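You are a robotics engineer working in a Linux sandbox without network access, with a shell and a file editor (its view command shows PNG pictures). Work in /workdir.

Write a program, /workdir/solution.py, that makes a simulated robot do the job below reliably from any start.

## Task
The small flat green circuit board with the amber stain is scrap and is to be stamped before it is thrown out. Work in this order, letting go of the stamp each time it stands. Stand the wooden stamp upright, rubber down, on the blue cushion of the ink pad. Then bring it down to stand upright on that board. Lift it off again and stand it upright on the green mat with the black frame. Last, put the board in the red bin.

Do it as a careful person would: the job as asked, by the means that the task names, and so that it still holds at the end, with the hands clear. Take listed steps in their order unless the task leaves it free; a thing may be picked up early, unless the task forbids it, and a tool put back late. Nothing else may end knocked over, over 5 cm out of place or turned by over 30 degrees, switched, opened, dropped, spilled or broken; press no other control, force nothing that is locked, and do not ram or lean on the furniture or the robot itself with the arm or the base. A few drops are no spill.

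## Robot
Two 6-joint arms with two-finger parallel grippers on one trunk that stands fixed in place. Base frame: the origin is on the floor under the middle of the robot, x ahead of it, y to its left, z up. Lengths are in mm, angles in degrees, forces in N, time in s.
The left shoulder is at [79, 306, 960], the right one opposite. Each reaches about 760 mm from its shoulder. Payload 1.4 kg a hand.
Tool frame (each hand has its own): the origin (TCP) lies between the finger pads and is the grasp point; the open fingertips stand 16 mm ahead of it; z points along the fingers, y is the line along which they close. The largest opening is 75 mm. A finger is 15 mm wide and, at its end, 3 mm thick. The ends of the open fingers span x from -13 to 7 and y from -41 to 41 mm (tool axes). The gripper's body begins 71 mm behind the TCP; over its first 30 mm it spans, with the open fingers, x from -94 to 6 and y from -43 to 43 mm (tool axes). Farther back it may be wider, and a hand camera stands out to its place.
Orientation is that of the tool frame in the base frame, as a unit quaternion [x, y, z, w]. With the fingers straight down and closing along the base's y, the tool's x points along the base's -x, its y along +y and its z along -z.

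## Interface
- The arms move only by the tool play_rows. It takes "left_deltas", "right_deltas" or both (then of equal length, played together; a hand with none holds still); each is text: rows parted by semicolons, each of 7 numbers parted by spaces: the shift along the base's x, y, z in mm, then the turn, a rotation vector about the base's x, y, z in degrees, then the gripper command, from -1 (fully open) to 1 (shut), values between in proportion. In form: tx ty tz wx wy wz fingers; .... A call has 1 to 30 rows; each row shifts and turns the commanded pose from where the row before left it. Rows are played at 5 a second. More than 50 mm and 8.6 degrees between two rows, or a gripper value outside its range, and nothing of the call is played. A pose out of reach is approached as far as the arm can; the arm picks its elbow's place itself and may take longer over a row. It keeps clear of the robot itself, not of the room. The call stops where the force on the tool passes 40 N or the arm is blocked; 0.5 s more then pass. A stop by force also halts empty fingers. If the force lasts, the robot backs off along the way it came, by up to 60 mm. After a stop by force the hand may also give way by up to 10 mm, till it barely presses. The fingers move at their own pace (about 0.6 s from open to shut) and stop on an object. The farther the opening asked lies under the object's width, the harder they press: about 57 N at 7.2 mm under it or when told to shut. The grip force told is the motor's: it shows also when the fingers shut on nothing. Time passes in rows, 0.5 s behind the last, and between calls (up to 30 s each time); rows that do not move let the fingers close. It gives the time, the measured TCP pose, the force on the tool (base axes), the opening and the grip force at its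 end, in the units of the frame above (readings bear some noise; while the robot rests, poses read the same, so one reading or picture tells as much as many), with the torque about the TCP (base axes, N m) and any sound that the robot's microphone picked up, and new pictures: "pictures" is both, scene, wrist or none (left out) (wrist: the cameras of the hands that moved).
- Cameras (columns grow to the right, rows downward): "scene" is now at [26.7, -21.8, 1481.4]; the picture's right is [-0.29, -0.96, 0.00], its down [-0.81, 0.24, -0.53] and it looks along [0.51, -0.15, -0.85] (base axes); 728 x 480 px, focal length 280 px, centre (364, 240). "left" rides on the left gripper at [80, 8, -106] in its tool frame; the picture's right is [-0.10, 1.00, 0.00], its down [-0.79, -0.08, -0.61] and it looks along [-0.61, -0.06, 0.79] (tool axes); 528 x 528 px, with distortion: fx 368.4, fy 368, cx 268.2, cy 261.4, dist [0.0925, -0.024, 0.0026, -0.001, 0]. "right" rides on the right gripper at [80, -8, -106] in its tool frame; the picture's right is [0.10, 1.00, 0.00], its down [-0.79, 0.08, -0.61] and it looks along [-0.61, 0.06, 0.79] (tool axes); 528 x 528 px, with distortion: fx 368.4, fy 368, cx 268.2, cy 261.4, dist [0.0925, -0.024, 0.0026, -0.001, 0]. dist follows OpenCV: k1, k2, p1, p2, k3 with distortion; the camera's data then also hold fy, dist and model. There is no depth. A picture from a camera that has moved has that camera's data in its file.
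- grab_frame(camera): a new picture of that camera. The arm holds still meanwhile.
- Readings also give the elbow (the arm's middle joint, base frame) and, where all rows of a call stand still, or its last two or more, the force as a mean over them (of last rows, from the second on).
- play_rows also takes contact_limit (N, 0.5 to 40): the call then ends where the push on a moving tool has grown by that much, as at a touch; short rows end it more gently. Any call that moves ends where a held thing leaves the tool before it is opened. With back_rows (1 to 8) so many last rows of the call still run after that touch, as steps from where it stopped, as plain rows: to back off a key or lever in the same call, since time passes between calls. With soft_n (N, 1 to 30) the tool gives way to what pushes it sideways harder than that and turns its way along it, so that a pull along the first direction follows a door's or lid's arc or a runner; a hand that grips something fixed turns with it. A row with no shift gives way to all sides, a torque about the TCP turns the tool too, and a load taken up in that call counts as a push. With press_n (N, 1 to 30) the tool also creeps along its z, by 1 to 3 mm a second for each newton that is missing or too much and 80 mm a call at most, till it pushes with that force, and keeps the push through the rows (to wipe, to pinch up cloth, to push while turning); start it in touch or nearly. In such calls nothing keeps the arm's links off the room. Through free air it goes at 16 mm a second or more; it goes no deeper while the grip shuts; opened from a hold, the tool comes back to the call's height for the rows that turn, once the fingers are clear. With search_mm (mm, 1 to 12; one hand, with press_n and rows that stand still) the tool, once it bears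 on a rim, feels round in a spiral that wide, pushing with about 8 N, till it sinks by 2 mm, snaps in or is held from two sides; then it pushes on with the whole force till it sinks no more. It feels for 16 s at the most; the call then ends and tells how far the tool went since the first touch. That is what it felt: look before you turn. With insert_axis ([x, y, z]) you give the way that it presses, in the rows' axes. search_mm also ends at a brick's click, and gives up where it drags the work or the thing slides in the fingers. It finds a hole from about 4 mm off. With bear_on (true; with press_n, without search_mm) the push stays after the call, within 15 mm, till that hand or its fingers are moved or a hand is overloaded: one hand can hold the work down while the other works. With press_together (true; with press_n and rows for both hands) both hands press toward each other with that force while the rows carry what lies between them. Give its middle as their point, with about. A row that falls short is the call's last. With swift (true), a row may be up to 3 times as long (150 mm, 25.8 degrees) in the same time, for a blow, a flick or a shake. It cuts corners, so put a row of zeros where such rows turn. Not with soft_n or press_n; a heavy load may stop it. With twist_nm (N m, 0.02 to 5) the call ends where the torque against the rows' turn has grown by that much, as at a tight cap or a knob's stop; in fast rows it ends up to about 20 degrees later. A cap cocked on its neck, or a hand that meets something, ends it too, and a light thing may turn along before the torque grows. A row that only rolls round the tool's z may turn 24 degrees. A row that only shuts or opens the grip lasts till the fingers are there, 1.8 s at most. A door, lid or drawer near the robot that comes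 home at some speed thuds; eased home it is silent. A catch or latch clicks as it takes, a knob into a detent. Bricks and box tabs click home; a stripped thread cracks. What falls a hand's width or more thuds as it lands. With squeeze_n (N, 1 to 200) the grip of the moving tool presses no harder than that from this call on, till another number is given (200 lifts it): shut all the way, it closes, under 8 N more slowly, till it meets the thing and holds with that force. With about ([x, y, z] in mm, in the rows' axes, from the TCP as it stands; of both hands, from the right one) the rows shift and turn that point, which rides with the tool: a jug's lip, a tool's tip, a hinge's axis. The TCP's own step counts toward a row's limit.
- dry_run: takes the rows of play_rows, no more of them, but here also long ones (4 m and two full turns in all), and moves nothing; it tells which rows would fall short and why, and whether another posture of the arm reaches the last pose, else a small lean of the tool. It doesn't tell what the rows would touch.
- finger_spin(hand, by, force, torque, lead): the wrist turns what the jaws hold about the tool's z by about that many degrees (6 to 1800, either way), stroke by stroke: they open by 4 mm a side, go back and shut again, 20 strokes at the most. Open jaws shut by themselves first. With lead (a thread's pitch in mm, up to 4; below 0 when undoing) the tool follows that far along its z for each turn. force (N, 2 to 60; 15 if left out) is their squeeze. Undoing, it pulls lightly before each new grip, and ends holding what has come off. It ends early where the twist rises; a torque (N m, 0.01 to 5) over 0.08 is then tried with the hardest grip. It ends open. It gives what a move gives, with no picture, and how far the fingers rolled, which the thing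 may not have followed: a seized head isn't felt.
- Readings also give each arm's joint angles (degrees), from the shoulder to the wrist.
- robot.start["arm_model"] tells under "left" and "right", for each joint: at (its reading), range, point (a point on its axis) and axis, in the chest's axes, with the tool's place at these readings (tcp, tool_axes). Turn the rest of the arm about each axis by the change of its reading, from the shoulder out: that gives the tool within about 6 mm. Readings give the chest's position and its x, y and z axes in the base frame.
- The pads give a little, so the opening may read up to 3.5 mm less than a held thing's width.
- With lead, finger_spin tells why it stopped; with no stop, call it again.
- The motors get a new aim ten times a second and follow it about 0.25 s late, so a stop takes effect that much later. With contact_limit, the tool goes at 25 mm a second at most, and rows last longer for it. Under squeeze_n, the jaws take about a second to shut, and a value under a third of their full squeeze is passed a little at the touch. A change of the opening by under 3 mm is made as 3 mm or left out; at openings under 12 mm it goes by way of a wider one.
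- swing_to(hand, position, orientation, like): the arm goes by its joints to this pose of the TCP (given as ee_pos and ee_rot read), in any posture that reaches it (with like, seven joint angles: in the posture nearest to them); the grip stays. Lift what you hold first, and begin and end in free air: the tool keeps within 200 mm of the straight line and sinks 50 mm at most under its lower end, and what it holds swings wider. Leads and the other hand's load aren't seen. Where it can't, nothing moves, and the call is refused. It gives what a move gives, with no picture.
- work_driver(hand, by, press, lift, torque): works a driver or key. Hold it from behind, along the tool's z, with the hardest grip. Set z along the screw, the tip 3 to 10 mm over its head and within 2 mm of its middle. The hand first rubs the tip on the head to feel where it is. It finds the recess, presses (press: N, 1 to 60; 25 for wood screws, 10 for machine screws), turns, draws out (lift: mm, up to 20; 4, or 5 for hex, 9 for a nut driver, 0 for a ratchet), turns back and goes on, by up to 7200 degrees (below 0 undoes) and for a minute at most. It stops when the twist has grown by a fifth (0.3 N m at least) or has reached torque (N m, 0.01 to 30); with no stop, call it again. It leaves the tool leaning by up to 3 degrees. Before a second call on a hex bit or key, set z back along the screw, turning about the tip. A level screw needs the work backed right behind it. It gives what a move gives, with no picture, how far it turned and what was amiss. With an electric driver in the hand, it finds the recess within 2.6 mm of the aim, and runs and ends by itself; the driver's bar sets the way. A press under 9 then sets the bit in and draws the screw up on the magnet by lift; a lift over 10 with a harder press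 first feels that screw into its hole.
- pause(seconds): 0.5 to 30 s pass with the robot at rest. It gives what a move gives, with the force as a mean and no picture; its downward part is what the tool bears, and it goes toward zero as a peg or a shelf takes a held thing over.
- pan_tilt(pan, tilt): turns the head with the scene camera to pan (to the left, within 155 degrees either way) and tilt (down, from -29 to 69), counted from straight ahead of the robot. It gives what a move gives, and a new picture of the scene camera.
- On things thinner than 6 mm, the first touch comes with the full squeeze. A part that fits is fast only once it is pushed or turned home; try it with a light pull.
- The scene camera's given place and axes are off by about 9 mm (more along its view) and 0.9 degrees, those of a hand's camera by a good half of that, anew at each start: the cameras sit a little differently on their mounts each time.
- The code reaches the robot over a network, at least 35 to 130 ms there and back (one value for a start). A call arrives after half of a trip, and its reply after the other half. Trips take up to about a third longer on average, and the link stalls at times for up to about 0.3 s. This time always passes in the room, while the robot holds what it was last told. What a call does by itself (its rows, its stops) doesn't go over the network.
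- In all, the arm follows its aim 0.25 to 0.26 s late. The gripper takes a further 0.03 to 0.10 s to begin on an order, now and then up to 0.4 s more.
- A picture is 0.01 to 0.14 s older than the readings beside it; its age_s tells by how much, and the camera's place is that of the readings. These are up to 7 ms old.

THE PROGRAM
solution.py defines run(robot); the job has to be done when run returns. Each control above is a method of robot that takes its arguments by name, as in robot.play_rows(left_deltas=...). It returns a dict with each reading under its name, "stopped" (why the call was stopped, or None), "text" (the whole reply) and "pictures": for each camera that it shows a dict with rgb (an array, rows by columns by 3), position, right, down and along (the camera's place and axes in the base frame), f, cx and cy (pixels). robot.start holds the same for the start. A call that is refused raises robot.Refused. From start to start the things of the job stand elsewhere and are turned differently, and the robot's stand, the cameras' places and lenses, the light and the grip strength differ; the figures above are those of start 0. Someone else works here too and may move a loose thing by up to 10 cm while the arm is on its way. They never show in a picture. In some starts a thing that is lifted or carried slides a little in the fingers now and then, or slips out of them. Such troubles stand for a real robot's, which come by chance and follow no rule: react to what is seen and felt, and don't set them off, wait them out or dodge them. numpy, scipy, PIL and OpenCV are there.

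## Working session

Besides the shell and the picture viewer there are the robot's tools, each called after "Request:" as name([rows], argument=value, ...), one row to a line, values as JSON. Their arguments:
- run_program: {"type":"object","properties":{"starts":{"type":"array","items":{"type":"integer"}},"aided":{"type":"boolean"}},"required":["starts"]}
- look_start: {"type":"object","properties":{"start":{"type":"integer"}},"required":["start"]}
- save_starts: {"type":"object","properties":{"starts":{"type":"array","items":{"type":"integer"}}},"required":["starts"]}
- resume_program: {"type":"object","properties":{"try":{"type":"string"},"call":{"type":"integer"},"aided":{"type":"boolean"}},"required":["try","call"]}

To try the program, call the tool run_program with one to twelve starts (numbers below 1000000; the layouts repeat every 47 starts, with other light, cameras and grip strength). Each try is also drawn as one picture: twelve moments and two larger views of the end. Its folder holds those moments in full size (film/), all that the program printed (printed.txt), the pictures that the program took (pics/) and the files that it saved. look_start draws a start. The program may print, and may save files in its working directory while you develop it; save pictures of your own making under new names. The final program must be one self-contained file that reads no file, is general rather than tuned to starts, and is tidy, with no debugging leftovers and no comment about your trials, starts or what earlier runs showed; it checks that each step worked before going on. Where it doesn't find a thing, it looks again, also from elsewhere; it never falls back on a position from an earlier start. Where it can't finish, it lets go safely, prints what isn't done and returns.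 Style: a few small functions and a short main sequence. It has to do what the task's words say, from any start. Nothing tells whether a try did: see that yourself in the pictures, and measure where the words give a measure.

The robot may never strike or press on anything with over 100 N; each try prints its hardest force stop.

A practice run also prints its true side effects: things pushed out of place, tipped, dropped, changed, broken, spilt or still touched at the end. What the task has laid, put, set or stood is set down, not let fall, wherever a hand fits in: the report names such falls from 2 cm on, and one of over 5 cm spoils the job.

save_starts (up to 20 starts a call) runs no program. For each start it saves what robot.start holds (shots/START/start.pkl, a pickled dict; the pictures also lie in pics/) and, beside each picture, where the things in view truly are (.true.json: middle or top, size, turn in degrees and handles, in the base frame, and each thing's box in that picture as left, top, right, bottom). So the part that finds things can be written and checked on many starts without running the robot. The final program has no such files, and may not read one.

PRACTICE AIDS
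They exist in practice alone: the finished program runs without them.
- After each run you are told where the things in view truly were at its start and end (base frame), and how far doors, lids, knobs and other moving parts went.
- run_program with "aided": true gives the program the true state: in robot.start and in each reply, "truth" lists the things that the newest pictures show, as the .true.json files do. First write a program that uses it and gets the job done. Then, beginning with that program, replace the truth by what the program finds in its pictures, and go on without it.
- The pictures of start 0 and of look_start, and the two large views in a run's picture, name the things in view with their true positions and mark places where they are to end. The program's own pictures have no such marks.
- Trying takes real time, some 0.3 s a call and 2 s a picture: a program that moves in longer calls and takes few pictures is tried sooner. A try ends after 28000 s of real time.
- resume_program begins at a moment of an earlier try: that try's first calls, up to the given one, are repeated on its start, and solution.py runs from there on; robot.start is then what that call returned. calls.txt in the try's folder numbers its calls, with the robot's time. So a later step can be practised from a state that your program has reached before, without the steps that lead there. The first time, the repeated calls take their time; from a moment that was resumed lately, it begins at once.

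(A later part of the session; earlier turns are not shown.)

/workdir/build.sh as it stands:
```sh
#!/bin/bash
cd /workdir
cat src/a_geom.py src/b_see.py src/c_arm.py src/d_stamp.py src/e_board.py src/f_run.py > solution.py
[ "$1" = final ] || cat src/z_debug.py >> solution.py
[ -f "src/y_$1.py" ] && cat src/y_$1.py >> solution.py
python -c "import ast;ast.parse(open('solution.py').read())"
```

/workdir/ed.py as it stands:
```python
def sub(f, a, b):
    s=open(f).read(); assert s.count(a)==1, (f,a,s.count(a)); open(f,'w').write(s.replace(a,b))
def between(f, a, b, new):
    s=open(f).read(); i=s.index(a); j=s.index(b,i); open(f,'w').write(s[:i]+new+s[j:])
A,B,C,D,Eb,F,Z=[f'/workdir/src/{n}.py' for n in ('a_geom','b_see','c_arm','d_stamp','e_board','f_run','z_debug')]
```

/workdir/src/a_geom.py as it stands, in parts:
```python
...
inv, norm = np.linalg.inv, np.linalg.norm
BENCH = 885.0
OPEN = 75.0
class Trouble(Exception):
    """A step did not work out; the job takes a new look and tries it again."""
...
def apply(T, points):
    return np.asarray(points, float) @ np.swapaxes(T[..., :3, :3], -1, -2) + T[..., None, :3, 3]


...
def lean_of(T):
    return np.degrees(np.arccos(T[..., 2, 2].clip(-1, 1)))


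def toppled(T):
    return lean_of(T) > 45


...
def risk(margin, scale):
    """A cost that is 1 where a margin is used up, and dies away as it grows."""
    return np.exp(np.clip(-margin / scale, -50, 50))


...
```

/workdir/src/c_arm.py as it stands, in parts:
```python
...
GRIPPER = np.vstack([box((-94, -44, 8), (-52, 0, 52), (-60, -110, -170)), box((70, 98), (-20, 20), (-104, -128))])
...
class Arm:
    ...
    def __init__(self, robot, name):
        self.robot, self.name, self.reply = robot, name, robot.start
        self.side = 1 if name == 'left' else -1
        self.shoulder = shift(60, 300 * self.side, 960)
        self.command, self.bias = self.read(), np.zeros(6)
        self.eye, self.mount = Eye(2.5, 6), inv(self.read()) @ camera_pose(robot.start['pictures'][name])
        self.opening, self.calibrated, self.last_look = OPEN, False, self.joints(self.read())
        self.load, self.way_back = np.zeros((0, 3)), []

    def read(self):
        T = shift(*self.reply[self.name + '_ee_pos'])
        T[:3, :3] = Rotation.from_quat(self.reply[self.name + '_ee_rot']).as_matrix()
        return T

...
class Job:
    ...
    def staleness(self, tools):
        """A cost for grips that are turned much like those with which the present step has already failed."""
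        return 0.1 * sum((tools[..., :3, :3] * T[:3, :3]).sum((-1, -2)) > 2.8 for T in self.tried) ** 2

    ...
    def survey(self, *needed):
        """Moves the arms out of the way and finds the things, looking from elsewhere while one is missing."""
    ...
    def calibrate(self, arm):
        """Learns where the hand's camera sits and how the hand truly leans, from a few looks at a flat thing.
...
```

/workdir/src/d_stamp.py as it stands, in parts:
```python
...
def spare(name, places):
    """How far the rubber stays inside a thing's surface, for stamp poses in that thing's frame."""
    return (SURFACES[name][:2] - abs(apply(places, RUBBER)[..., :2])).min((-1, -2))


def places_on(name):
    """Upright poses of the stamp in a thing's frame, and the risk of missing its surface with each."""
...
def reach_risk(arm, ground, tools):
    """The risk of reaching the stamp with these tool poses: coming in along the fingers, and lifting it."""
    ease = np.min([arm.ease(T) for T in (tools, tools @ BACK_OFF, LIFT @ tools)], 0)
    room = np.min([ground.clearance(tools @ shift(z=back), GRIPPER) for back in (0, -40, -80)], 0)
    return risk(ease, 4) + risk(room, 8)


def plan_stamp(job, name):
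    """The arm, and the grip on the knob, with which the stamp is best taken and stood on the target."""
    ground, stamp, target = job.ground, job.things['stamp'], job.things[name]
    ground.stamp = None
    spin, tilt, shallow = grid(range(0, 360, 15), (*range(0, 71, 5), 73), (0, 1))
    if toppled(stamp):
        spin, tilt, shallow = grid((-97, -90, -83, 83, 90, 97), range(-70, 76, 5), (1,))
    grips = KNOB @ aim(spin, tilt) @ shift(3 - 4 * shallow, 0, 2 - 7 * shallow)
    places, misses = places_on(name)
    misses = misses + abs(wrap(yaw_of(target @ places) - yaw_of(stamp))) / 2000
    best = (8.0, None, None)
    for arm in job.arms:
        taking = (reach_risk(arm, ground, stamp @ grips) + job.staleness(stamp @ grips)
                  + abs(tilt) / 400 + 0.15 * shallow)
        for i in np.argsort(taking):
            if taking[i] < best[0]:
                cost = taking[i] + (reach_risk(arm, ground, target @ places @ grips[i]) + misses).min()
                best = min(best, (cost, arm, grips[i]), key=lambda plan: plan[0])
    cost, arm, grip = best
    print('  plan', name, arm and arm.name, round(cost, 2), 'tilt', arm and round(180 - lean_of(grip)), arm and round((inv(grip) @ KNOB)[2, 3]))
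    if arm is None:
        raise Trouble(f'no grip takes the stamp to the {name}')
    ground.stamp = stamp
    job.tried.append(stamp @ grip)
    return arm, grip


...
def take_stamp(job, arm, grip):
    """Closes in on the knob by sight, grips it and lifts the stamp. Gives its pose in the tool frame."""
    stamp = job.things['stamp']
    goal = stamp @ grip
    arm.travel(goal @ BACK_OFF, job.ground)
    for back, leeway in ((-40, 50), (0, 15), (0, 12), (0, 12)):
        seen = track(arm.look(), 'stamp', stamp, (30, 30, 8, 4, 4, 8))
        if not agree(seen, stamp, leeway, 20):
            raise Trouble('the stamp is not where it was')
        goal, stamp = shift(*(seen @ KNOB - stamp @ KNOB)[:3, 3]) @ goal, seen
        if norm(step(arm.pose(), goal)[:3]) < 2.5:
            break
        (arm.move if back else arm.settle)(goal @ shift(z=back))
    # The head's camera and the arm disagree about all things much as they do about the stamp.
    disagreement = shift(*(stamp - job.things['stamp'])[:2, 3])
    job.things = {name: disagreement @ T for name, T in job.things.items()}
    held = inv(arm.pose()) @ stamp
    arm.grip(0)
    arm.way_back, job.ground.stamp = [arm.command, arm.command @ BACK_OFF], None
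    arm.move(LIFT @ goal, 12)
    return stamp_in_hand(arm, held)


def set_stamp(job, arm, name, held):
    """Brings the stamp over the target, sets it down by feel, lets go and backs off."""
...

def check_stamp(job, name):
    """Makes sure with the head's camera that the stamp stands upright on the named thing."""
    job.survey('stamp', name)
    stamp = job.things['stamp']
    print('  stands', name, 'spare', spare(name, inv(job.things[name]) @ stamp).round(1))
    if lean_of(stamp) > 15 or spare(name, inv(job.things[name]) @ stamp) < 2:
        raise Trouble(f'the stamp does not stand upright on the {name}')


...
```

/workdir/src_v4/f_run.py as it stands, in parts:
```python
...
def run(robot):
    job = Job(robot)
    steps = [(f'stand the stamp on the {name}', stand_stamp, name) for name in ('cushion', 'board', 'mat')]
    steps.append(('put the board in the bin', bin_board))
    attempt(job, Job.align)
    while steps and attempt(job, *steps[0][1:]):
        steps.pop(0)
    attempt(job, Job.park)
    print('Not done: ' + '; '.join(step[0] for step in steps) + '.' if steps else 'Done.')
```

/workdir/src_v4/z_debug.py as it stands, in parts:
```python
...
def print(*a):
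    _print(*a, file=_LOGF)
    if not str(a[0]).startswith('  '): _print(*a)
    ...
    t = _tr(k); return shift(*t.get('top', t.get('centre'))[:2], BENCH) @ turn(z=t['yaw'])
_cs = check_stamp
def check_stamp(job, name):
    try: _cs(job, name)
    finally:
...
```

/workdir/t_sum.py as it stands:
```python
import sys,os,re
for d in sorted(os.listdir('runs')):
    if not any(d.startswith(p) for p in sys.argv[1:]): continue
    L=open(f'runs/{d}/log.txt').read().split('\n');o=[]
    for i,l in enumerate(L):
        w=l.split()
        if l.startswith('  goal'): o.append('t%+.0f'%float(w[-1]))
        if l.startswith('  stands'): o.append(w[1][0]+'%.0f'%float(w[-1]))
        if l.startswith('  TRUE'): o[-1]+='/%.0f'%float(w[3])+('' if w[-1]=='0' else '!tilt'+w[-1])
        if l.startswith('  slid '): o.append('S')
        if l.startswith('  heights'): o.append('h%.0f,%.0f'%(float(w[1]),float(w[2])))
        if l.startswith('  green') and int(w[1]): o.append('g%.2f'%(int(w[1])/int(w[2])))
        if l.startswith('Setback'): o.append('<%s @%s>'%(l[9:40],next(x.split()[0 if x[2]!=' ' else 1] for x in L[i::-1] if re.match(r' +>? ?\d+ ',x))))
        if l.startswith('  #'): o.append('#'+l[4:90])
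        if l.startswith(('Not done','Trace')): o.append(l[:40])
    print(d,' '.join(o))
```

```bash
cd /workdir && sed -n '/plan cush/,$p' runs/030_start39/log.txt | grep -v dry_run | grep -E "plan|Setback|#|place|left the" | cut -c1-230; grep -B12 -A8 "# .* play_rows.*held thing" runs/030_start39/log.txt | cut -c1-200
```

```text
  plan cushion left 2.56 tilt 50 5
  place [0. 0.] -10 spare 11.0 ease -6.3
Setback: the left arm finds no way.
  plan cushion left 1.85 tilt 45 5
  place [0. 0.] -10 spare 11.0 ease -3.3
  # 99 play_rows None left hand out of reach, approached as far as the arm can: row 1 (row 1: joint 6 at its end (1 is at the shoulder); short by 12.0 mm and 0.0 degrees)
Setback: the left arm stopped: out of reach.
  plan cushion left 2.04 tilt 45 5
  place [0. 0.] -10 spare 11.0 ease -1.1
  # 133 play_rows stopped in row 10 (left hand): the held thing left the tool; the commanded pose is now the measured one 
Setback: the left arm stopped: stopped in row 10 (left hand): the held thing left the tool; the commanded pose is now the measured one.
  plan cushion left 1.56 tilt 45 5
  place [0. 0.] -10 spare 11.0 ease -0.1
  # 171 play_rows None left hand out of reach, approached as far as the arm can: row 1 (row 1: joint 6 at its end (1 is at the shoulder); short by 4.0 mm and 1.0 degrees)
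Setback: the left arm stopped: out of reach.
  plan cushion left 1.65 tilt 45 5
  place [0. 0.] -10 spare 11.0 ease -0.1
  # 212 play_rows None left hand out of reach, approached as far as the arm can: row 1 (row 1: joint 6 at its end (1 is at the shoulder); short by 6.0 mm and 1.0 degrees)
Setback: the left arm stopped: out of reach.
   > 121 follow move settle [427.  395.5 909.7] lag [16.5  1.7 13.5  1.  -2.8 -0.9] F [ 2.  -0.4  0.3] w 74.5
   > 122 follow move settle [426.6 395.4 909.5] lag [18.5  1.8 15.7  1.1 -3.6 -0.9] F [ 0.6 -1.1  0.3] w 74.5
   > 123 follow move settle [426.  395.  909.1] lag [17.9  1.5 17.6  1.1 -4.1 -0.8] F [-0.8 -0.3  1.2] w 74.5
  124 track stamp hand ov 0.96 [487.3 385.5 911.1] yaw -99 lean 92.1 err [4.9 1.8] 1 true z 884.0 tilt 89 
   > 125 follow move settle [426.  395.5 908.8] lag [18.6  1.5 19.3  1.  -4.4 -0.9] F [-1.7 -1.4  3.1] w 74.5
   > 126 follow move settle [426.2 395.1 908.6] lag [18.8  1.  20.9  0.9 -4.3 -0.9] F [-3.2 -1.3  2.8] w 74.5
   > 127 follow move settle [426.2 395.1 908.6] lag [18.8  0.5 21.8  0.8 -4.3 -0.9] F [-3.4 -0.2  5.1] w 74.5
   > 128 follow move settle [426.2 395.1 908.6] lag [18.8  0.1 21.8  0.7 -4.3 -1. ] F [-2.1 -1.2  5.7] w 74.5
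   > 129 grip take_stamp stand_stamp [424.  389.6 905.1] lag [16.6 -5.4 18.3 -0.7 -3.5 -1.6] F [-2.3 -0.2  5.2] w 29.5
   > 130 follow move take_stamp [413.7 390.5 909.7] lag [ 6.3 -5.  -1.1 -0.7 -0.3 -1.1] F [-0.3 -2.1 -2.6] w 29.5
  131 track stamp hand ov 0.98 [476.  380.9 910.4] yaw -98 lean 86.8 err [3.4 0.3] -4 true z 884.0 tilt 86 
  place [0. 0.] -10 spare 11.0 ease -1.1
  # 133 play_rows stopped in row 10 (left hand): the held thing left the tool; the commanded pose is now the measured one 
   > 133 follow travel approach [393.5 364.2 960. ] lag [ 68.6 127.5 -31.1  66.9 -46.7 -77.1] F [0.1 0.4 0.2] w 0.0
Setback: the left arm stopped: stopped in row 10 (left hand): the held thing left the tool; the commanded pose is now the measured one.
   > 135 follow travel let_go [408.  394.7 919.7] lag [ 0.6 -0.3  2.9  0.2 -0.3 -0.1] F [1.5 0.5 1.4] w 0.0
   > 136 follow let_go let_go [409.4 394.5 903.6] lag [ 2.  -0.5 16.8  0.4 -1.4 -0.3] F [-4.  -0.5 11.5] w 0.0
   > 137 grip let_go let_go [414.8 401.8 910.6] lag [ 7.4  6.8 23.8  2.  -3.2  0.3] F [-0.1  1.4  2.2] w 74.9
   > 138 follow let_go let_go [356.2 397.5 943.8] lag [ 0.2 -0.9 -4.3 -0.2  0.6 -0.1] F [ 1.8 -1.2 -1.5] w 74.9
   > 139 grip let_go let_go [ 189.7 -530.2 1079.9] lag [-0.3 -0.4  0.5 -0.3 -0.3 -0.1] F [ 0.6 -0.8  0.2] w 74.9
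   > 141 follow travel park [ 191.2  528.2 1072.2] lag [ 1.2 -1.8 -1.6  0.4 -0.3 -0.9] F [ 0.4 -2.7 -3.4] w 74.9
```

```bash
cd /workdir && grep -B7 -m1 swung runs/029_start41/log.txt | cut -c1-150; sed -n 78,86p runs/029_start41/calls.txt; cat > solution.py <<'E'
def run(robot):
    def show(tag, r):
        g = robot.grab_frame(camera='left')
        print(tag, r['left_grip_width'], r['left_finger_force'], r['stopped'], [(t['centre'], t['tilt']) for t in g['truth'] if t['name'] == 'rubber stamp'])
    still = ';'.join(['0 0 0 0 0 0 1'] * 8)
    show('asis', robot.play_rows(left_deltas=still))
    for n in (2, 1):
        show(n, robot.play_rows(left_deltas=still, squeeze_n=n))
        show('shake', robot.play_rows(left_deltas=';'.join(['0 0 30 0 0 0 1', '0 0 -30 0 0 0 1'] * 4 + ['0 0 0 0 0 0 1'])))
E
```

```text
   > 39 follow move settle [458.8 278.6 901.7] lag [-2.8  4.4  3.1  0.1  0.1  0.3] F [-2.3  1.8  0.5] w 74.9
   > 40 follow move settle [458.8 275.7 901.9] lag [-1.   2.7  3.  -0.  -0.  -0. ] F [0.1 0.6 2.4] w 74.9
   > 41 follow move settle [458.8 276.  901.7] lag [ 0.8  1.6  2.7 -0.1 -0.3 -0.1] F [1.6 0.2 3. ] w 74.9
   > 42 follow move settle [459.1 276.3 902. ] lag [ 2.9  0.7  2.6 -0.2 -0.6 -0. ] F [ 2.1 -0.4  0.8] w 74.9
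   > 43 grip take_stamp stand_stamp [457.5 276.7 901.1] lag [ 1.3  1.1  1.7 -0.1 -0.3  0.2] F [-0.1  1.9 -0.2] w 30.0
   > 44 take_stamp stand_stamp attempt [457.5 276.7 901.1] lag [ 1.3  1.1  1.7 -0.1 -0.3  0.2] F [-0.4  0.3 -0.3] w 30.0
   > 45 follow move take_stamp [405.  261.9 963.6] lag [-1.8  2.8 -6.8 -0.3  1.   0.1] F [ 0.5  0.9 -2.8] w 30.0
  swung 30.0 6.7 {'name': 'rubber stamp', 'centre': [377.0, 251.0, 963.0], 'size': [62.0, 32.0, 78.0], 'yaw': -72.0, 'tilt': 91, 'foot_top_z': [947.0,
78 131.2 s play_rows
79 132.2 s play_rows
80 133.2 s play_rows
81 134.2 s play_rows
82 138.8 s play_rows
83 140.9 s play_rows
84 144.2 s play_rows
85 145.8 s pause
86 145.9 s grab_frame
```

Request:
resume_program(try="029_start41", call=86, aided=true)

```text
start 41: the program ran to its end; ended at 158 s after 10 calls; force stops 0; side effects: stamp tipped; stamp is still touched; picture: runs/031_start41/film.png
truly, at the start (base frame, mm): rubber stamp middle [389.0, 230.0, 924.0], turned -98.0 degrees; ink pad top [424.0, 42.0, 899.0], turned 20.0 degrees; freshly soldered board middle [512.0, -122.0, 887.0], turned -7.0 degrees; cleaning jig middle [690.0, -200.0, 889.0], turned -90.0 degrees; red reject bin top [422.0, -318.0, 888.0], turned 128.0 degrees; red reject bin middle [421.0, -317.0, 907.0], turned 128.0 degrees; ink pad middle [412.0, 76.0, 893.0], turned 20.0 degrees; route card middle [620.0, 250.0, 886.0], turned -90.0 degrees; antistatic brush middle [640.0, 119.0, 902.0], turned -80.0 degrees; steel screw middle [637.0, -409.0, 891.0], turned -53.0 degrees; hexagon socket middle [655.0, -531.0, 916.0], turned to 0.0 degrees (shut 0.0, open 360.0); driver spindle middle [655.0, -555.0, 916.0], slid to -0.0 (shut 0.0, open 8.0); steel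 screw middle [658.0, -409.0, 891.0], turned -29.0 degrees; grey screw dish middle [660.0, -430.0, 892.0], turned -90.0 degrees
truly, at the end (base frame, mm): rubber stamp middle [380.0, 249.0, 960.0], turned -69.0 degrees; ink pad top [424.0, 42.0, 899.0], turned 20.0 degrees; freshly soldered board middle [512.0, -122.0, 887.0], turned -7.0 degrees; cleaning jig middle [690.0, -200.0, 889.0], turned -90.0 degrees; red reject bin top [422.0, -318.0, 888.0], turned 128.0 degrees; ink pad middle [412.0, 76.0, 893.0], turned 20.0 degrees; route card middle [620.0, 250.0, 886.0], turned -90.0 degrees; antistatic brush middle [640.0, 119.0, 902.0], turned -80.0 degrees; red reject bin middle [421.0, -317.0, 907.0], turned 128.0 degrees; flux cleaner pot middle [760.0, 99.0, 918.0], turned -90.0 degrees; blue return button middle [846.0, 280.0, 925.0], slid to -0.0 (shut 0.0, open 4.0); red stop button middle [846.0, 225.0, 925.0], slid to -0.0 (shut 0.0, open 4.0); conveyor main switch middle [841.0, 170.0, 975.0], turned to 45.0 degrees (shut -45.0, open 45.0)
truly, parts that move: hexagon socket turns from 0 (shut) to 360 (open) degrees: 0 at the start, 0 to 0 on the way, 0 at the end; driver spindle slides from 0 (shut) to 8 (open) mm: -0 at the start, -0 to -0 on the way, -0 at the end; conveyor main switch turns from -45 (shut) to 45 (open) degrees: 45 at the start, 45 to 45 on the way, 45 at the end; blue return button slides from 0 (shut) to 4 (open) mm: -0 at the start, -0 to -0 on the way, -0 at the end; red stop button slides from 0 (shut) to 4 (open) mm: -0 at the start, -0 to -0 on the way, -0 at the end; green send button slides from 0 (shut) to 4 (open) mm: -0 at the start, -0 to -0 on the way, -0 at the end; bowl feeder switch turns from -12 (shut) to 12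 (open) degrees: -12 at the start, -12 to -12 on the way, -12 at the end
asis 30.0 6.4 None [([377.0, 251.0, 964.0], 90)]
2 30.0 5.7 None [([378.0, 251.0, 964.0], 90)]
shake 30.0 4.6 None [([379.0, 250.0, 961.0], 70)]
1 30.0 4.1 None [([379.0, 250.0, 961.0], 70)]
shake 30.0 4.6 None [([380.0, 249.0, 960.0], 68)]
```

```bash
cd /workdir && python3 - <<'E'
from ed import *
sub(C,'''                self.command, self.bias = self.read(), np.zeros(6)
''','''                self.command, self.bias = self.read(), np.zeros(6)
                if 'left the tool' in self.reply['text'] + str(self.reply['stopped']):
                    self.way_back = []
''')
sub(D,'''    places, misses = places_on(name)
    misses = misses + abs''','''    awkward = abs(tilt) / 400 + 0.15 * shallow + risk(apply(stamp @ grips, GRIPPER)[..., 2].min(-1) - BENCH, 4)
    places, misses = places_on(name)
    misses = misses + abs''')
sub(D,'''        taking = (reach_risk(arm, ground, stamp @ grips) + job.staleness(stamp @ grips)
                  + abs(tilt) / 400 + 0.15 * shallow)
''','''        taking = reach_risk(arm, ground, stamp @ grips) + job.staleness(stamp @ grips) + awkward
''')
s=open(D).read(); s=s[:s.index('def check_stamp')]+'''def stands_on(job, name):
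    """Whether the head's camera shows the stamp upright on the named thing."""
    job.survey('stamp', name)
    stamp = job.things['stamp']
    print('  stands', name, 'spare', spare(name, inv(job.things[name]) @ stamp).round(1))
    return lean_of(stamp) < 15 and spare(name, inv(job.things[name]) @ stamp) > 2


def stand_stamp(job, name):
    """Takes the stamp from wherever it is and stands it on the named thing."""
    job.survey('stamp', name)
    if name == 'mat' and toppled(job.things['stamp']):  # no grip on a toppled stamp reaches that far
        stand_stamp(job, 'board')
    arm, grip = plan_stamp(job, name)
    if not arm.calibrated:
        job.calibrate(arm)
    set_stamp(job, arm, name, take_stamp(job, arm, grip))
    if not stands_on(job, name):
        raise Trouble(f'the stamp does not stand upright on the {name}')


def leave_stamp(job):
    """Makes sure that the stamp is still on the mat."""
    if not stands_on(job, 'mat'):
        stand_stamp(job, 'mat')
'''; open(D,'w').write(s)
sub(F,"    steps.append(('put the board in the bin', bin_board))\n","    steps += [('put the board in the bin', bin_board), ('leave the stamp on the mat', leave_stamp)]\n")
sub(Z,'''_cs = check_stamp
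def check_stamp(job, name):
    try: _cs(job, name)''','''_cs = stands_on
def stands_on(job, name):
    try: return _cs(job, name)''')
E
./build.sh; (python3 t_plan.py 0 > /tmp/p0 & python3 t_plan.py 1 > /tmp/p1; wait); cat /tmp/p0 /tmp/p1 | sort -n | awk '{print $1, $2,$3,$5, $8,$9,$11,$14,$15,$17}' | column -c 200
```

```text
bash: column: command not found
```

```bash
cd /workdir && cat /tmp/p0 /tmp/p1 | sort -n | awk '{printf "%s:%s,%s,%s  ", $1,$3,$9,$15}'
```

```text
0:0.29,0.13,0.24  1:0.29,0.14,0.32  2:0.35,0.14,1.02  3:0.24,0.13,0.26  4:0.26,0.14,0.23  5:0.25,0.16,0.2  6:0.3,0.15,0.29  7:0.3,0.11,0.22  8:0.24,0.15,0.28  9:0.37,0.18,1.48  10:0.28,0.17,0.31  11:0.25,0.13,0.36  12:0.24,0.18,0.33  13:0.31,0.17,0.24  14:0.3,0.09,0.3  15:0.26,0.19,0.36  16:0.28,0.18,0.21  17:0.28,0.11,0.18  18:0.23,0.1,0.21  19:0.24,0.17,0.27  20:0.27,0.13,0.41  21:0.3,0.16,0.29  22:0.26,0.19,0.3  23:0.26,0.15,0.24  24:0.27,0.14,0.33  25:0.31,0.13,0.35  26:0.27,0.2,0.32  27:0.29,0.17,0.34  28:0.3,0.19,0.22  29:0.27,0.16,0.25  30:0.3,0.13,0.68  31:0.31,0.14,0.24  32:0.24,0.09,0.52  33:0.32,0.12,0.54  34:0.33,0.14,0.46  35:0.31,0.15,0.59  36:0.26,0.18,0.24  37:0.28,0.15,0.26  38:0.25,0.16,0.34  39:0.25,0.15,0.31  40:0.26,0.1,0.23  41:0.27,0.13,0.33  42:0.27,0.1,0.35  43:0.29,0.13,0.3  44:0.24,0.15,0.4  45:0.3,0.15,2.17  46:0.29,0.21,0.79  
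```

Request:
run_program(starts=[32,38,39,40,41,42,43,44], aided=true)

```text
start 32: the program ran to its end; ended at 297 s after 192 calls; force stops 0; side effects: none; picture: runs/032_start32/film.png
truly, at the start (base frame, mm): rubber stamp middle [504.0, 318.0, 924.0], turned -179.0 degrees; ink pad top [411.0, 219.0, 899.0], turned -167.0 degrees; freshly soldered board middle [388.0, 20.0, 887.0], turned -173.0 degrees; cleaning jig middle [690.0, 0.0, 889.0], turned -90.0 degrees; red reject bin top [396.0, -245.0, 888.0], turned -170.0 degrees; red reject bin middle [395.0, -245.0, 907.0], turned -170.0 degrees; ink pad middle [419.0, 184.0, 893.0], turned -167.0 degrees; antistatic brush middle [580.0, 230.0, 902.0], turned -80.0 degrees; route card middle [620.0, 450.0, 886.0], turned -90.0 degrees; driver spindle middle [655.0, -355.0, 916.0], slid to -0.0 (shut 0.0, open 8.0); hexagon socket middle [655.0, -331.0, 916.0], turned to 0.0 degrees (shut 0.0, open 360.0); amber standoff driver middle [673.0, -470.0, 913.0], turned -180.0 degrees; grey screw dish middle [660.0, -230.0, 892.0], turned -90.0 degrees; flux cleaner pot middle [700.0, 210.0, 918.0], turned -90.0 degrees
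truly, at the end (base frame, mm): rubber stamp middle [700.0, -33.0, 927.0], turned -168.0 degrees; ink pad top [411.0, 219.0, 899.0], turned -168.0 degrees; freshly soldered board middle [401.0, -248.0, 924.0], turned -171.0 degrees; cleaning jig middle [690.0, 0.0, 889.0], turned -90.0 degrees; red reject bin middle [402.0, -252.0, 907.0], turned -172.0 degrees; ink pad middle [419.0, 184.0, 893.0], turned -168.0 degrees
truly, parts that move: driver spindle slides from 0 (shut) to 8 (open) mm: -0 at the start, -0 to -0 on the way, -0 at the end; hexagon socket turns from 0 (shut) to 360 (open) degrees: 0 at the start, 0 to 0 on the way, 0 at the end; conveyor main switch turns from -45 (shut) to 45 (open) degrees: 45 at the start, 45 to 45 on the way, 45 at the end; green send button slides from 0 (shut) to 4 (open) mm: -0 at the start, -0 to -0 on the way, -0 at the end; bowl feeder switch turns from -12 (shut) to 12 (open) degrees: -12 at the start, -12 to -12 on the way, -12 at the end; red stop button slides from 0 (shut) to 4 (open) mm: -0 at the start, -0 to -0 on the way, -0 at the end; feed rate dial turns from -45 (shut) to 45 (open) degrees: -45 at the start, -45 to -45 on the way, -45 at the end; blue return button slides from 0 (shut) to 4 (open) mm: -0 at the start, -0 to -0 on the way, -0 at the end
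Done.
end t 296.9 calls 192 cpu 46

start 38: the program ran to its end; ended at 283 s after 184 calls; force stops 0; side effects: none; picture: runs/032_start38/film.png
truly, at the start (base frame, mm): rubber stamp middle [519.0, 233.0, 924.0], turned 128.0 degrees; ink pad top [445.0, 120.0, 899.0], turned 99.0 degrees; freshly soldered board middle [438.0, -47.0, 887.0], turned -165.0 degrees; cleaning jig middle [690.0, -100.0, 889.0], turned -90.0 degrees; red reject bin top [500.0, -231.0, 888.0], turned 170.0 degrees; ink pad middle [409.0, 114.0, 893.0], turned 99.0 degrees; red reject bin middle [499.0, -231.0, 907.0], turned 170.0 degrees; route card middle [620.0, 350.0, 886.0], turned -90.0 degrees; antistatic brush middle [640.0, 160.0, 902.0], turned -80.0 degrees; hexagon socket middle [655.0, -431.0, 916.0], turned to 0.0 degrees (shut 0.0, open 360.0); grey screw dish middle [660.0, -330.0, 892.0], turned -90.0 degrees; driver spindle middle [655.0, -455.0, 916.0], slid to -0.0 (shut 0.0, open 8.0); amber standoff driver middle [673.0, -570.0, 913.0], turned -180.0 degrees
truly, at the end (base frame, mm): rubber stamp middle [690.0, -85.0, 927.0], turned 5.0 degrees; ink pad top [445.0, 120.0, 899.0], turned 99.0 degrees; freshly soldered board middle [509.0, -233.0, 924.0], turned 167.0 degrees; cleaning jig middle [690.0, -100.0, 889.0], turned -90.0 degrees; red reject bin middle [510.0, -240.0, 907.0], turned 168.0 degrees
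truly, parts that move: hexagon socket turns from 0 (shut) to 360 (open) degrees: 0 at the start, 0 to 0 on the way, 0 at the end; driver spindle slides from 0 (shut) to 8 (open) mm: -0 at the start, -0 to -0 on the way, -0 at the end; feed rate dial turns from -45 (shut) to 45 (open) degrees: -45 at the start, -45 to -45 on the way, -45 at the end; conveyor main switch turns from -45 (shut) to 45 (open) degrees: 45 at the start, 45 to 45 on the way, 45 at the end; green send button slides from 0 (shut) to 4 (open) mm: -0 at the start, -0 to -0 on the way, -0 at the end; red stop button slides from 0 (shut) to 4 (open) mm: -0 at the start, -0 to -0 on the way, -0 at the end; blue return button slides from 0 (shut) to 4 (open) mm: -0 at the start, -0 to -0 on the way, -0 at the end
Done.
end t 282.7 calls 184 cpu 45

start 39: the program ran to its end; ended at 314 s after 220 calls; force stops 0; side effects: none; picture: runs/032_start39/film.png
truly, at the start (base frame, mm): rubber stamp middle [417.0, 380.0, 924.0], turned 11.0 degrees; ink pad top [368.0, 160.0, 899.0], turned -142.0 degrees; freshly soldered board middle [523.0, -36.0, 887.0], turned 3.0 degrees; cleaning jig middle [690.0, -100.0, 889.0], turned -90.0 degrees; red reject bin top [399.0, -281.0, 888.0], turned -61.0 degrees; red reject bin middle [400.0, -282.0, 907.0], turned -61.0 degrees; ink pad middle [390.0, 131.0, 893.0], turned -142.0 degrees; route card middle [620.0, 350.0, 886.0], turned -90.0 degrees; driver spindle middle [655.0, -455.0, 916.0], slid to -0.0 (shut 0.0, open 8.0); hexagon socket middle [655.0, -431.0, 916.0], turned to 0.0 degrees (shut 0.0, open 360.0)
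truly, at the end (base frame, mm): rubber stamp middle [697.0, -98.0, 927.0], turned -3.0 degrees; ink pad top [368.0, 160.0, 899.0], turned -142.0 degrees; freshly soldered board middle [400.0, -267.0, 923.0], turned -59.0 degrees; cleaning jig middle [690.0, -100.0, 889.0], turned -90.0 degrees; red reject bin middle [410.0, -282.0, 907.0], turned -59.0 degrees
truly, parts that move: driver spindle slides from 0 (shut) to 8 (open) mm: -0 at the start, -0 to -0 on the way, -0 at the end; hexagon socket turns from 0 (shut) to 360 (open) degrees: 0 at the start, 0 to 0 on the way, 0 at the end; blue return button slides from 0 (shut) to 4 (open) mm: -0 at the start, -0 to -0 on the way, -0 at the end; red stop button slides from 0 (shut) to 4 (open) mm: -0 at the start, -0 to -0 on the way, -0 at the end; conveyor main switch turns from -45 (shut) to 45 (open) degrees: 45 at the start, 45 to 45 on the way, 45 at the end; green send button slides from 0 (shut) to 4 (open) mm: -0 at the start, -0 to -0 on the way, -0 at the end; feed rate dial turns from -45 (shut) to 45 (open) degrees: -45 at the start, -45 to -45 on the way, -45 at the end; bowl feeder switch turns from -12 (shut) to 12 (open) degrees: -12 at the start, -12 to -12 on the way, -12 at the end
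Done.
end t 313.6 calls 220 cpu 46

start 40: the program ran to its end; ended at 302 s after 193 calls; force stops 0; side effects: none; picture: runs/032_start40/film.png
truly, at the start (base frame, mm): rubber stamp middle [453.0, 406.0, 924.0], turned -142.0 degrees; ink pad top [369.0, 273.0, 899.0], turned -98.0 degrees; freshly soldered board middle [400.0, 87.0, 887.0], turned 51.0 degrees; cleaning jig middle [690.0, 100.0, 889.0], turned -90.0 degrees; red reject bin top [406.0, -203.0, 888.0], turned 150.0 degrees; ink pad middle [405.0, 268.0, 893.0], turned -98.0 degrees; red reject bin middle [405.0, -202.0, 907.0], turned 150.0 degrees; antistatic brush middle [640.0, 303.0, 902.0], turned -80.0 degrees; route card middle [620.0, 550.0, 886.0], turned -90.0 degrees; amber standoff driver middle [673.0, -370.0, 913.0], turned -180.0 degrees; driver spindle middle [655.0, -255.0, 916.0], slid to -0.0 (shut 0.0, open 8.0); hexagon socket middle [655.0, -231.0, 916.0], turned to 0.0 degrees (shut 0.0, open 360.0); grey screw dish middle [660.0, -130.0, 892.0], turned -90.0 degrees
truly, at the end (base frame, mm): rubber stamp middle [695.0, 94.0, 927.0], turned -99.0 degrees; ink pad top [369.0, 273.0, 899.0], turned -99.0 degrees; freshly soldered board middle [413.0, -208.0, 924.0], turned -31.0 degrees; cleaning jig middle [690.0, 100.0, 889.0], turned -90.0 degrees; ink pad middle [405.0, 268.0, 893.0], turned -99.0 degrees; red reject bin middle [412.0, -213.0, 907.0], turned 148.0 degrees
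truly, parts that move: driver spindle slides from 0 (shut) to 8 (open) mm: -0 at the start, -0 to -0 on the way, -0 at the end; hexagon socket turns from 0 (shut) to 360 (open) degrees: 0 at the start, 0 to 0 on the way, 0 at the end; conveyor main switch turns from -45 (shut) to 45 (open) degrees: 45 at the start, 45 to 45 on the way, 45 at the end; bowl feeder switch turns from -12 (shut) to 12 (open) degrees: -12 at the start, -12 to -12 on the way, -12 at the end; green send button slides from 0 (shut) to 4 (open) mm: -0 at the start, -0 to -0 on the way, -0 at the end; feed rate dial turns from -45 (shut) to 45 (open) degrees: -45 at the start, -45 to -45 on the way, -45 at the end; red stop button slides from 0 (shut) to 4 (open) mm: -0 at the start, -0 to -0 on the way, -0 at the end; blue return button slides from 0 (shut) to 4 (open) mm: -0 at the start, -0 to -0 on the way, -0 at the end
Done.
end t 301.7 calls 193 cpu 52

start 41: the program ran to its end; ended at 308 s after 206 calls; force stops 0; side effects: none; picture: runs/032_start41/film.png
truly, at the start (base frame, mm): rubber stamp middle [389.0, 230.0, 924.0], turned -98.0 degrees; ink pad top [424.0, 42.0, 899.0], turned 20.0 degrees; freshly soldered board middle [512.0, -122.0, 887.0], turned -7.0 degrees; cleaning jig middle [690.0, -200.0, 889.0], turned -90.0 degrees; red reject bin top [422.0, -318.0, 888.0], turned 128.0 degrees; red reject bin middle [421.0, -317.0, 907.0], turned 128.0 degrees; ink pad middle [412.0, 76.0, 893.0], turned 20.0 degrees; route card middle [620.0, 250.0, 886.0], turned -90.0 degrees; antistatic brush middle [640.0, 119.0, 902.0], turned -80.0 degrees; steel screw middle [637.0, -409.0, 891.0], turned -53.0 degrees; hexagon socket middle [655.0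, -531.0, 916.0], turned to 0.0 degrees (shut 0.0, open 360.0); driver spindle middle [655.0, -555.0, 916.0], slid to -0.0 (shut 0.0, open 8.0); steel screw middle [658.0, -409.0, 891.0], turned -29.0 degrees; grey screw dish middle [660.0, -430.0, 892.0], turned -90.0 degrees
truly, at the end (base frame, mm): rubber stamp middle [692.0, -201.0, 927.0], turned -179.0 degrees; ink pad top [424.0, 42.0, 899.0], turned 20.0 degrees; freshly soldered board middle [431.0, -317.0, 924.0], turned -52.0 degrees; cleaning jig middle [690.0, -200.0, 889.0], turned -90.0 degrees; red reject bin middle [434.0, -316.0, 907.0], turned 128.0 degrees
truly, parts that move: hexagon socket turns from 0 (shut) to 360 (open) degrees: 0 at the start, 0 to 0 on the way, 0 at the end; driver spindle slides from 0 (shut) to 8 (open) mm: -0 at the start, -0 to -0 on the way, -0 at the end; conveyor main switch turns from -45 (shut) to 45 (open) degrees: 45 at the start, 45 to 45 on the way, 45 at the end; feed rate dial turns from -45 (shut) to 45 (open) degrees: -45 at the start, -45 to -45 on the way, -45 at the end; bowl feeder switch turns from -12 (shut) to 12 (open) degrees: -12 at the start, -12 to -12 on the way, -12 at the end; green send button slides from 0 (shut) to 4 (open) mm: -0 at the start, -0 to -0 on the way, -0 at the end
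Done.
end t 307.5 calls 206 cpu 43

start 42: the program ran to its end; ended at 283 s after 185 calls; force stops 0; side effects: none; picture: runs/032_start42/film.png
truly, at the start (base frame, mm): rubber stamp middle [485.0, 354.0, 924.0], turned 29.0 degrees; ink pad top [441.0, 215.0, 899.0], turned 81.0 degrees; freshly soldered board middle [439.0, 6.0, 887.0], turned 62.0 degrees; cleaning jig middle [690.0, -50.0, 889.0], turned -90.0 degrees; red reject bin top [394.0, -231.0, 888.0], turned -161.0 degrees; red reject bin middle [393.0, -231.0, 907.0], turned -161.0 degrees; ink pad middle [405.0, 220.0, 893.0], turned 81.0 degrees; route card middle [620.0, 400.0, 886.0], turned -90.0 degrees; hexagon socket middle [655.0, -381.0, 916.0], turned to 0.0 degrees (shut 0.0, open 360.0); driver spindle middle [655.0, -405.0, 916.0], slid to -0.0 (shut 0.0, open 8.0); antistatic brush middle [640.0, 237.0, 902.0], turned -80.0 degrees; grey screw dish middle [660.0, -280.0, 892.0], turned -90.0 degrees; amber standoff driver middle [673.0, -520.0, 913.0], turned -180.0 degrees
truly, at the end (base frame, mm): rubber stamp middle [694.0, -52.0, 927.0], turned 81.0 degrees; ink pad top [441.0, 214.0, 899.0], turned 81.0 degrees; freshly soldered board middle [401.0, -229.0, 924.0], turned 18.0 degrees; cleaning jig middle [690.0, -50.0, 889.0], turned -90.0 degrees; red reject bin middle [403.0, -233.0, 907.0], turned -163.0 degrees; ink pad middle [405.0, 220.0, 893.0], turned 81.0 degrees
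truly, parts that move: hexagon socket turns from 0 (shut) to 360 (open) degrees: 0 at the start, 0 to 0 on the way, 0 at the end; driver spindle slides from 0 (shut) to 8 (open) mm: -0 at the start, -0 to -0 on the way, -0 at the end; feed rate dial turns from -45 (shut) to 45 (open) degrees: -45 at the start, -45 to -45 on the way, -45 at the end; conveyor main switch turns from -45 (shut) to 45 (open) degrees: 45 at the start, 45 to 45 on the way, 45 at the end; red stop button slides from 0 (shut) to 4 (open) mm: -0 at the start, -0 to -0 on the way, -0 at the end; green send button slides from 0 (shut) to 4 (open) mm: -0 at the start, -0 to -0 on the way, -0 at the end; blue return button slides from 0 (shut) to 4 (open) mm: -0 at the start, -0 to -0 on the way, -0 at the end; bowl feeder switch turns from -12 (shut) to 12 (open) degrees: -12 at the start, -12 to -12 on the way, -12 at the end
Done.
end t 283.2 calls 185 cpu 46

start 43: the program ran to its end; ended at 294 s after 189 calls; force stops 0; side effects: none; picture: runs/032_start43/film.png
truly, at the start (base frame, mm): rubber stamp middle [408.0, 245.0, 924.0], turned -105.0 degrees; ink pad top [445.0, 21.0, 899.0], turned -45.0 degrees; freshly soldered board middle [485.0, -177.0, 887.0], turned -1.0 degrees; cleaning jig middle [740.0, -250.0, 889.0], turned -90.0 degrees; red reject bin middle [541.0, -414.0, 907.0], turned -59.0 degrees; route card middle [670.0, 200.0, 886.0], turned -90.0 degrees; ink pad middle [470.0, 47.0, 893.0], turned -45.0 degrees; grey screw dish middle [710.0, -480.0, 892.0], turned -90.0 degrees
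truly, at the end (base frame, mm): rubber stamp middle [740.0, -242.0, 927.0], turned 13.0 degrees; ink pad top [445.0, 21.0, 899.0], turned -45.0 degrees; freshly soldered board middle [536.0, -399.0, 924.0], turned -60.0 degrees; cleaning jig middle [740.0, -250.0, 889.0], turned -90.0 degrees; red reject bin top [541.0, -413.0, 888.0], turned -59.0 degrees; red reject bin middle [542.0, -415.0, 907.0], turned -59.0 degrees
truly, parts that move: bowl feeder switch turns from -12 (shut) to 12 (open) degrees: -12 at the start, -12 to -12 on the way, -12 at the end; hexagon socket turns from 0 (shut) to 360 (open) degrees: 0 at the start, 0 to 0 on the way, 0 at the end; feed rate dial turns from -45 (shut) to 45 (open) degrees: -45 at the start, -45 to -45 on the way, -45 at the end; driver spindle slides from 0 (shut) to 8 (open) mm: -0 at the start, -0 to -0 on the way, -0 at the end
Done.
end t 294.1 calls 189 cpu 44

start 44: the program ran to its end; ended at 309 s after 197 calls; force stops 0; side effects: none; picture: runs/032_start44/film.png
truly, at the start (base frame, mm): rubber stamp middle [375.0, 556.0, 924.0], turned -31.0 degrees; ink pad top [426.0, 227.0, 899.0], turned -33.0 degrees; freshly soldered board middle [433.0, 52.0, 887.0], turned 53.0 degrees; cleaning jig middle [690.0, 100.0, 889.0], turned -90.0 degrees; red reject bin top [393.0, -142.0, 888.0], turned -83.0 degrees; red reject bin middle [393.0, -143.0, 907.0], turned -83.0 degrees; amber standoff driver middle [673.0, -370.0, 913.0], turned -180.0 degrees; route card middle [620.0, 550.0, 886.0], turned -90.0 degrees; driver spindle middle [655.0, -255.0, 916.0], slid to -0.0 (shut 0.0, open 8.0); hexagon socket middle [655.0, -231.0, 916.0], turned to 0.0 degrees (shut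 0.0, open 360.0); ink pad middle [446.0, 257.0, 893.0], turned -33.0 degrees; antistatic brush middle [581.0, 330.0, 902.0], turned -80.0 degrees; grey screw dish middle [660.0, -130.0, 892.0], turned -90.0 degrees
truly, at the end (base frame, mm): rubber stamp middle [707.0, 98.0, 927.0], turned -89.0 degrees; ink pad top [426.0, 227.0, 899.0], turned -33.0 degrees; freshly soldered board middle [396.0, -141.0, 924.0], turned 97.0 degrees; cleaning jig middle [690.0, 100.0, 889.0], turned -90.0 degrees; red reject bin top [400.0, -138.0, 888.0], turned -84.0 degrees; ink pad middle [446.0, 257.0, 893.0], turned -33.0 degrees
truly, parts that move: driver spindle slides from 0 (shut) to 8 (open) mm: -0 at the start, -0 to -0 on the way, -0 at the end; hexagon socket turns from 0 (shut) to 360 (open) degrees: 0 at the start, 0 to 0 on the way, 0 at the end; feed rate dial turns from -45 (shut) to 45 (open) degrees: -45 at the start, -45 to -45 on the way, -45 at the end; bowl feeder switch turns from -12 (shut) to 12 (open) degrees: -12 at the start, -12 to -12 on the way, -12 at the end
Done.
end t 308.8 calls 197 cpu 59
```

```bash
cd /workdir && python3 t_sum.py 032
```

```text
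032_start32 t+1 c12/13 t-4 b32/33 t-6 m10/10 S h-6,-4 g0.61 m10/10
032_start38 t+1 c9/9 t+1 b29/30 t+8 m21/21 S h-6,-1 g0.55 m21/21
032_start39 t+1 c14/15 t-1 b33/33 t-10 m14/14 S S h-5,-1 g0.53 m14/14
032_start40 t+1 c14/14 t-2 b32/34 t+4 m29/27 S h-4,-5 g0.63 m29/27
032_start41 t+1 c12/14 t+2 b32/33 t-6 m17/20 S S h-8,-3 g0.60 m17/20
032_start42 t+2 c4/10 t-0 b28/30 t-2 m30/28 S h-6,-5 g0.62 m30/28
032_start43 t+1 c14/13 t-1 b33/35 t+0 m17/19 S h-3,-2 g0.59 m17/19
032_start44 t+1 c15/15 t-0 b33/33 t-3 m16/19 S h-7,-4 g0.63 m16/19
```

View /workdir/runs/032_start43/film.png

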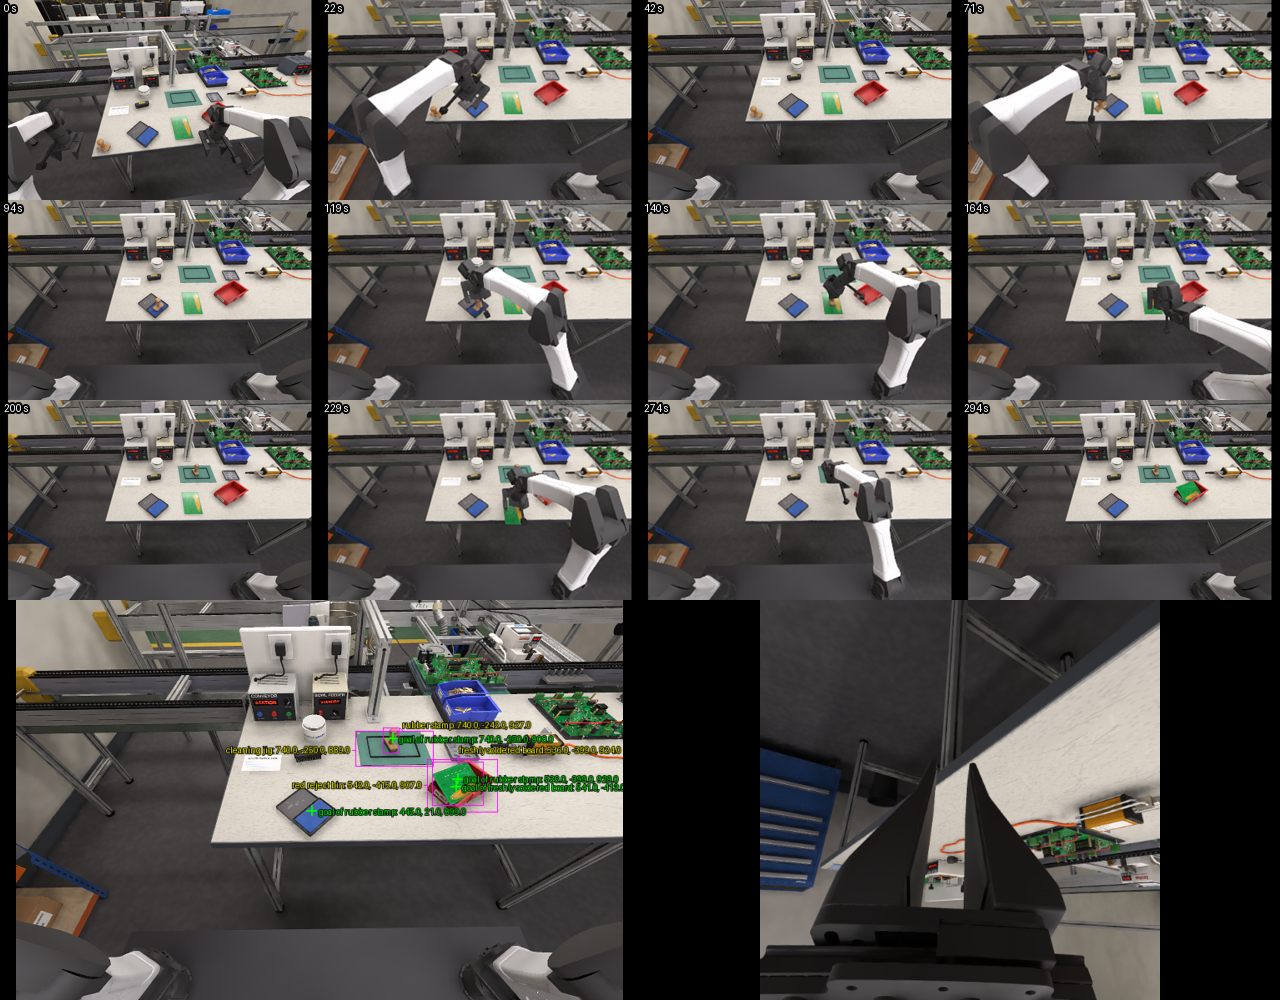

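```bash
cd /workdir && python3 - <<'E'
from ed import *
sub(D,"    goal = stamp @ grip\n","    goal, arm.opening = stamp @ grip, OPEN\n")
E
./build.sh
```

```text
(no output)
```

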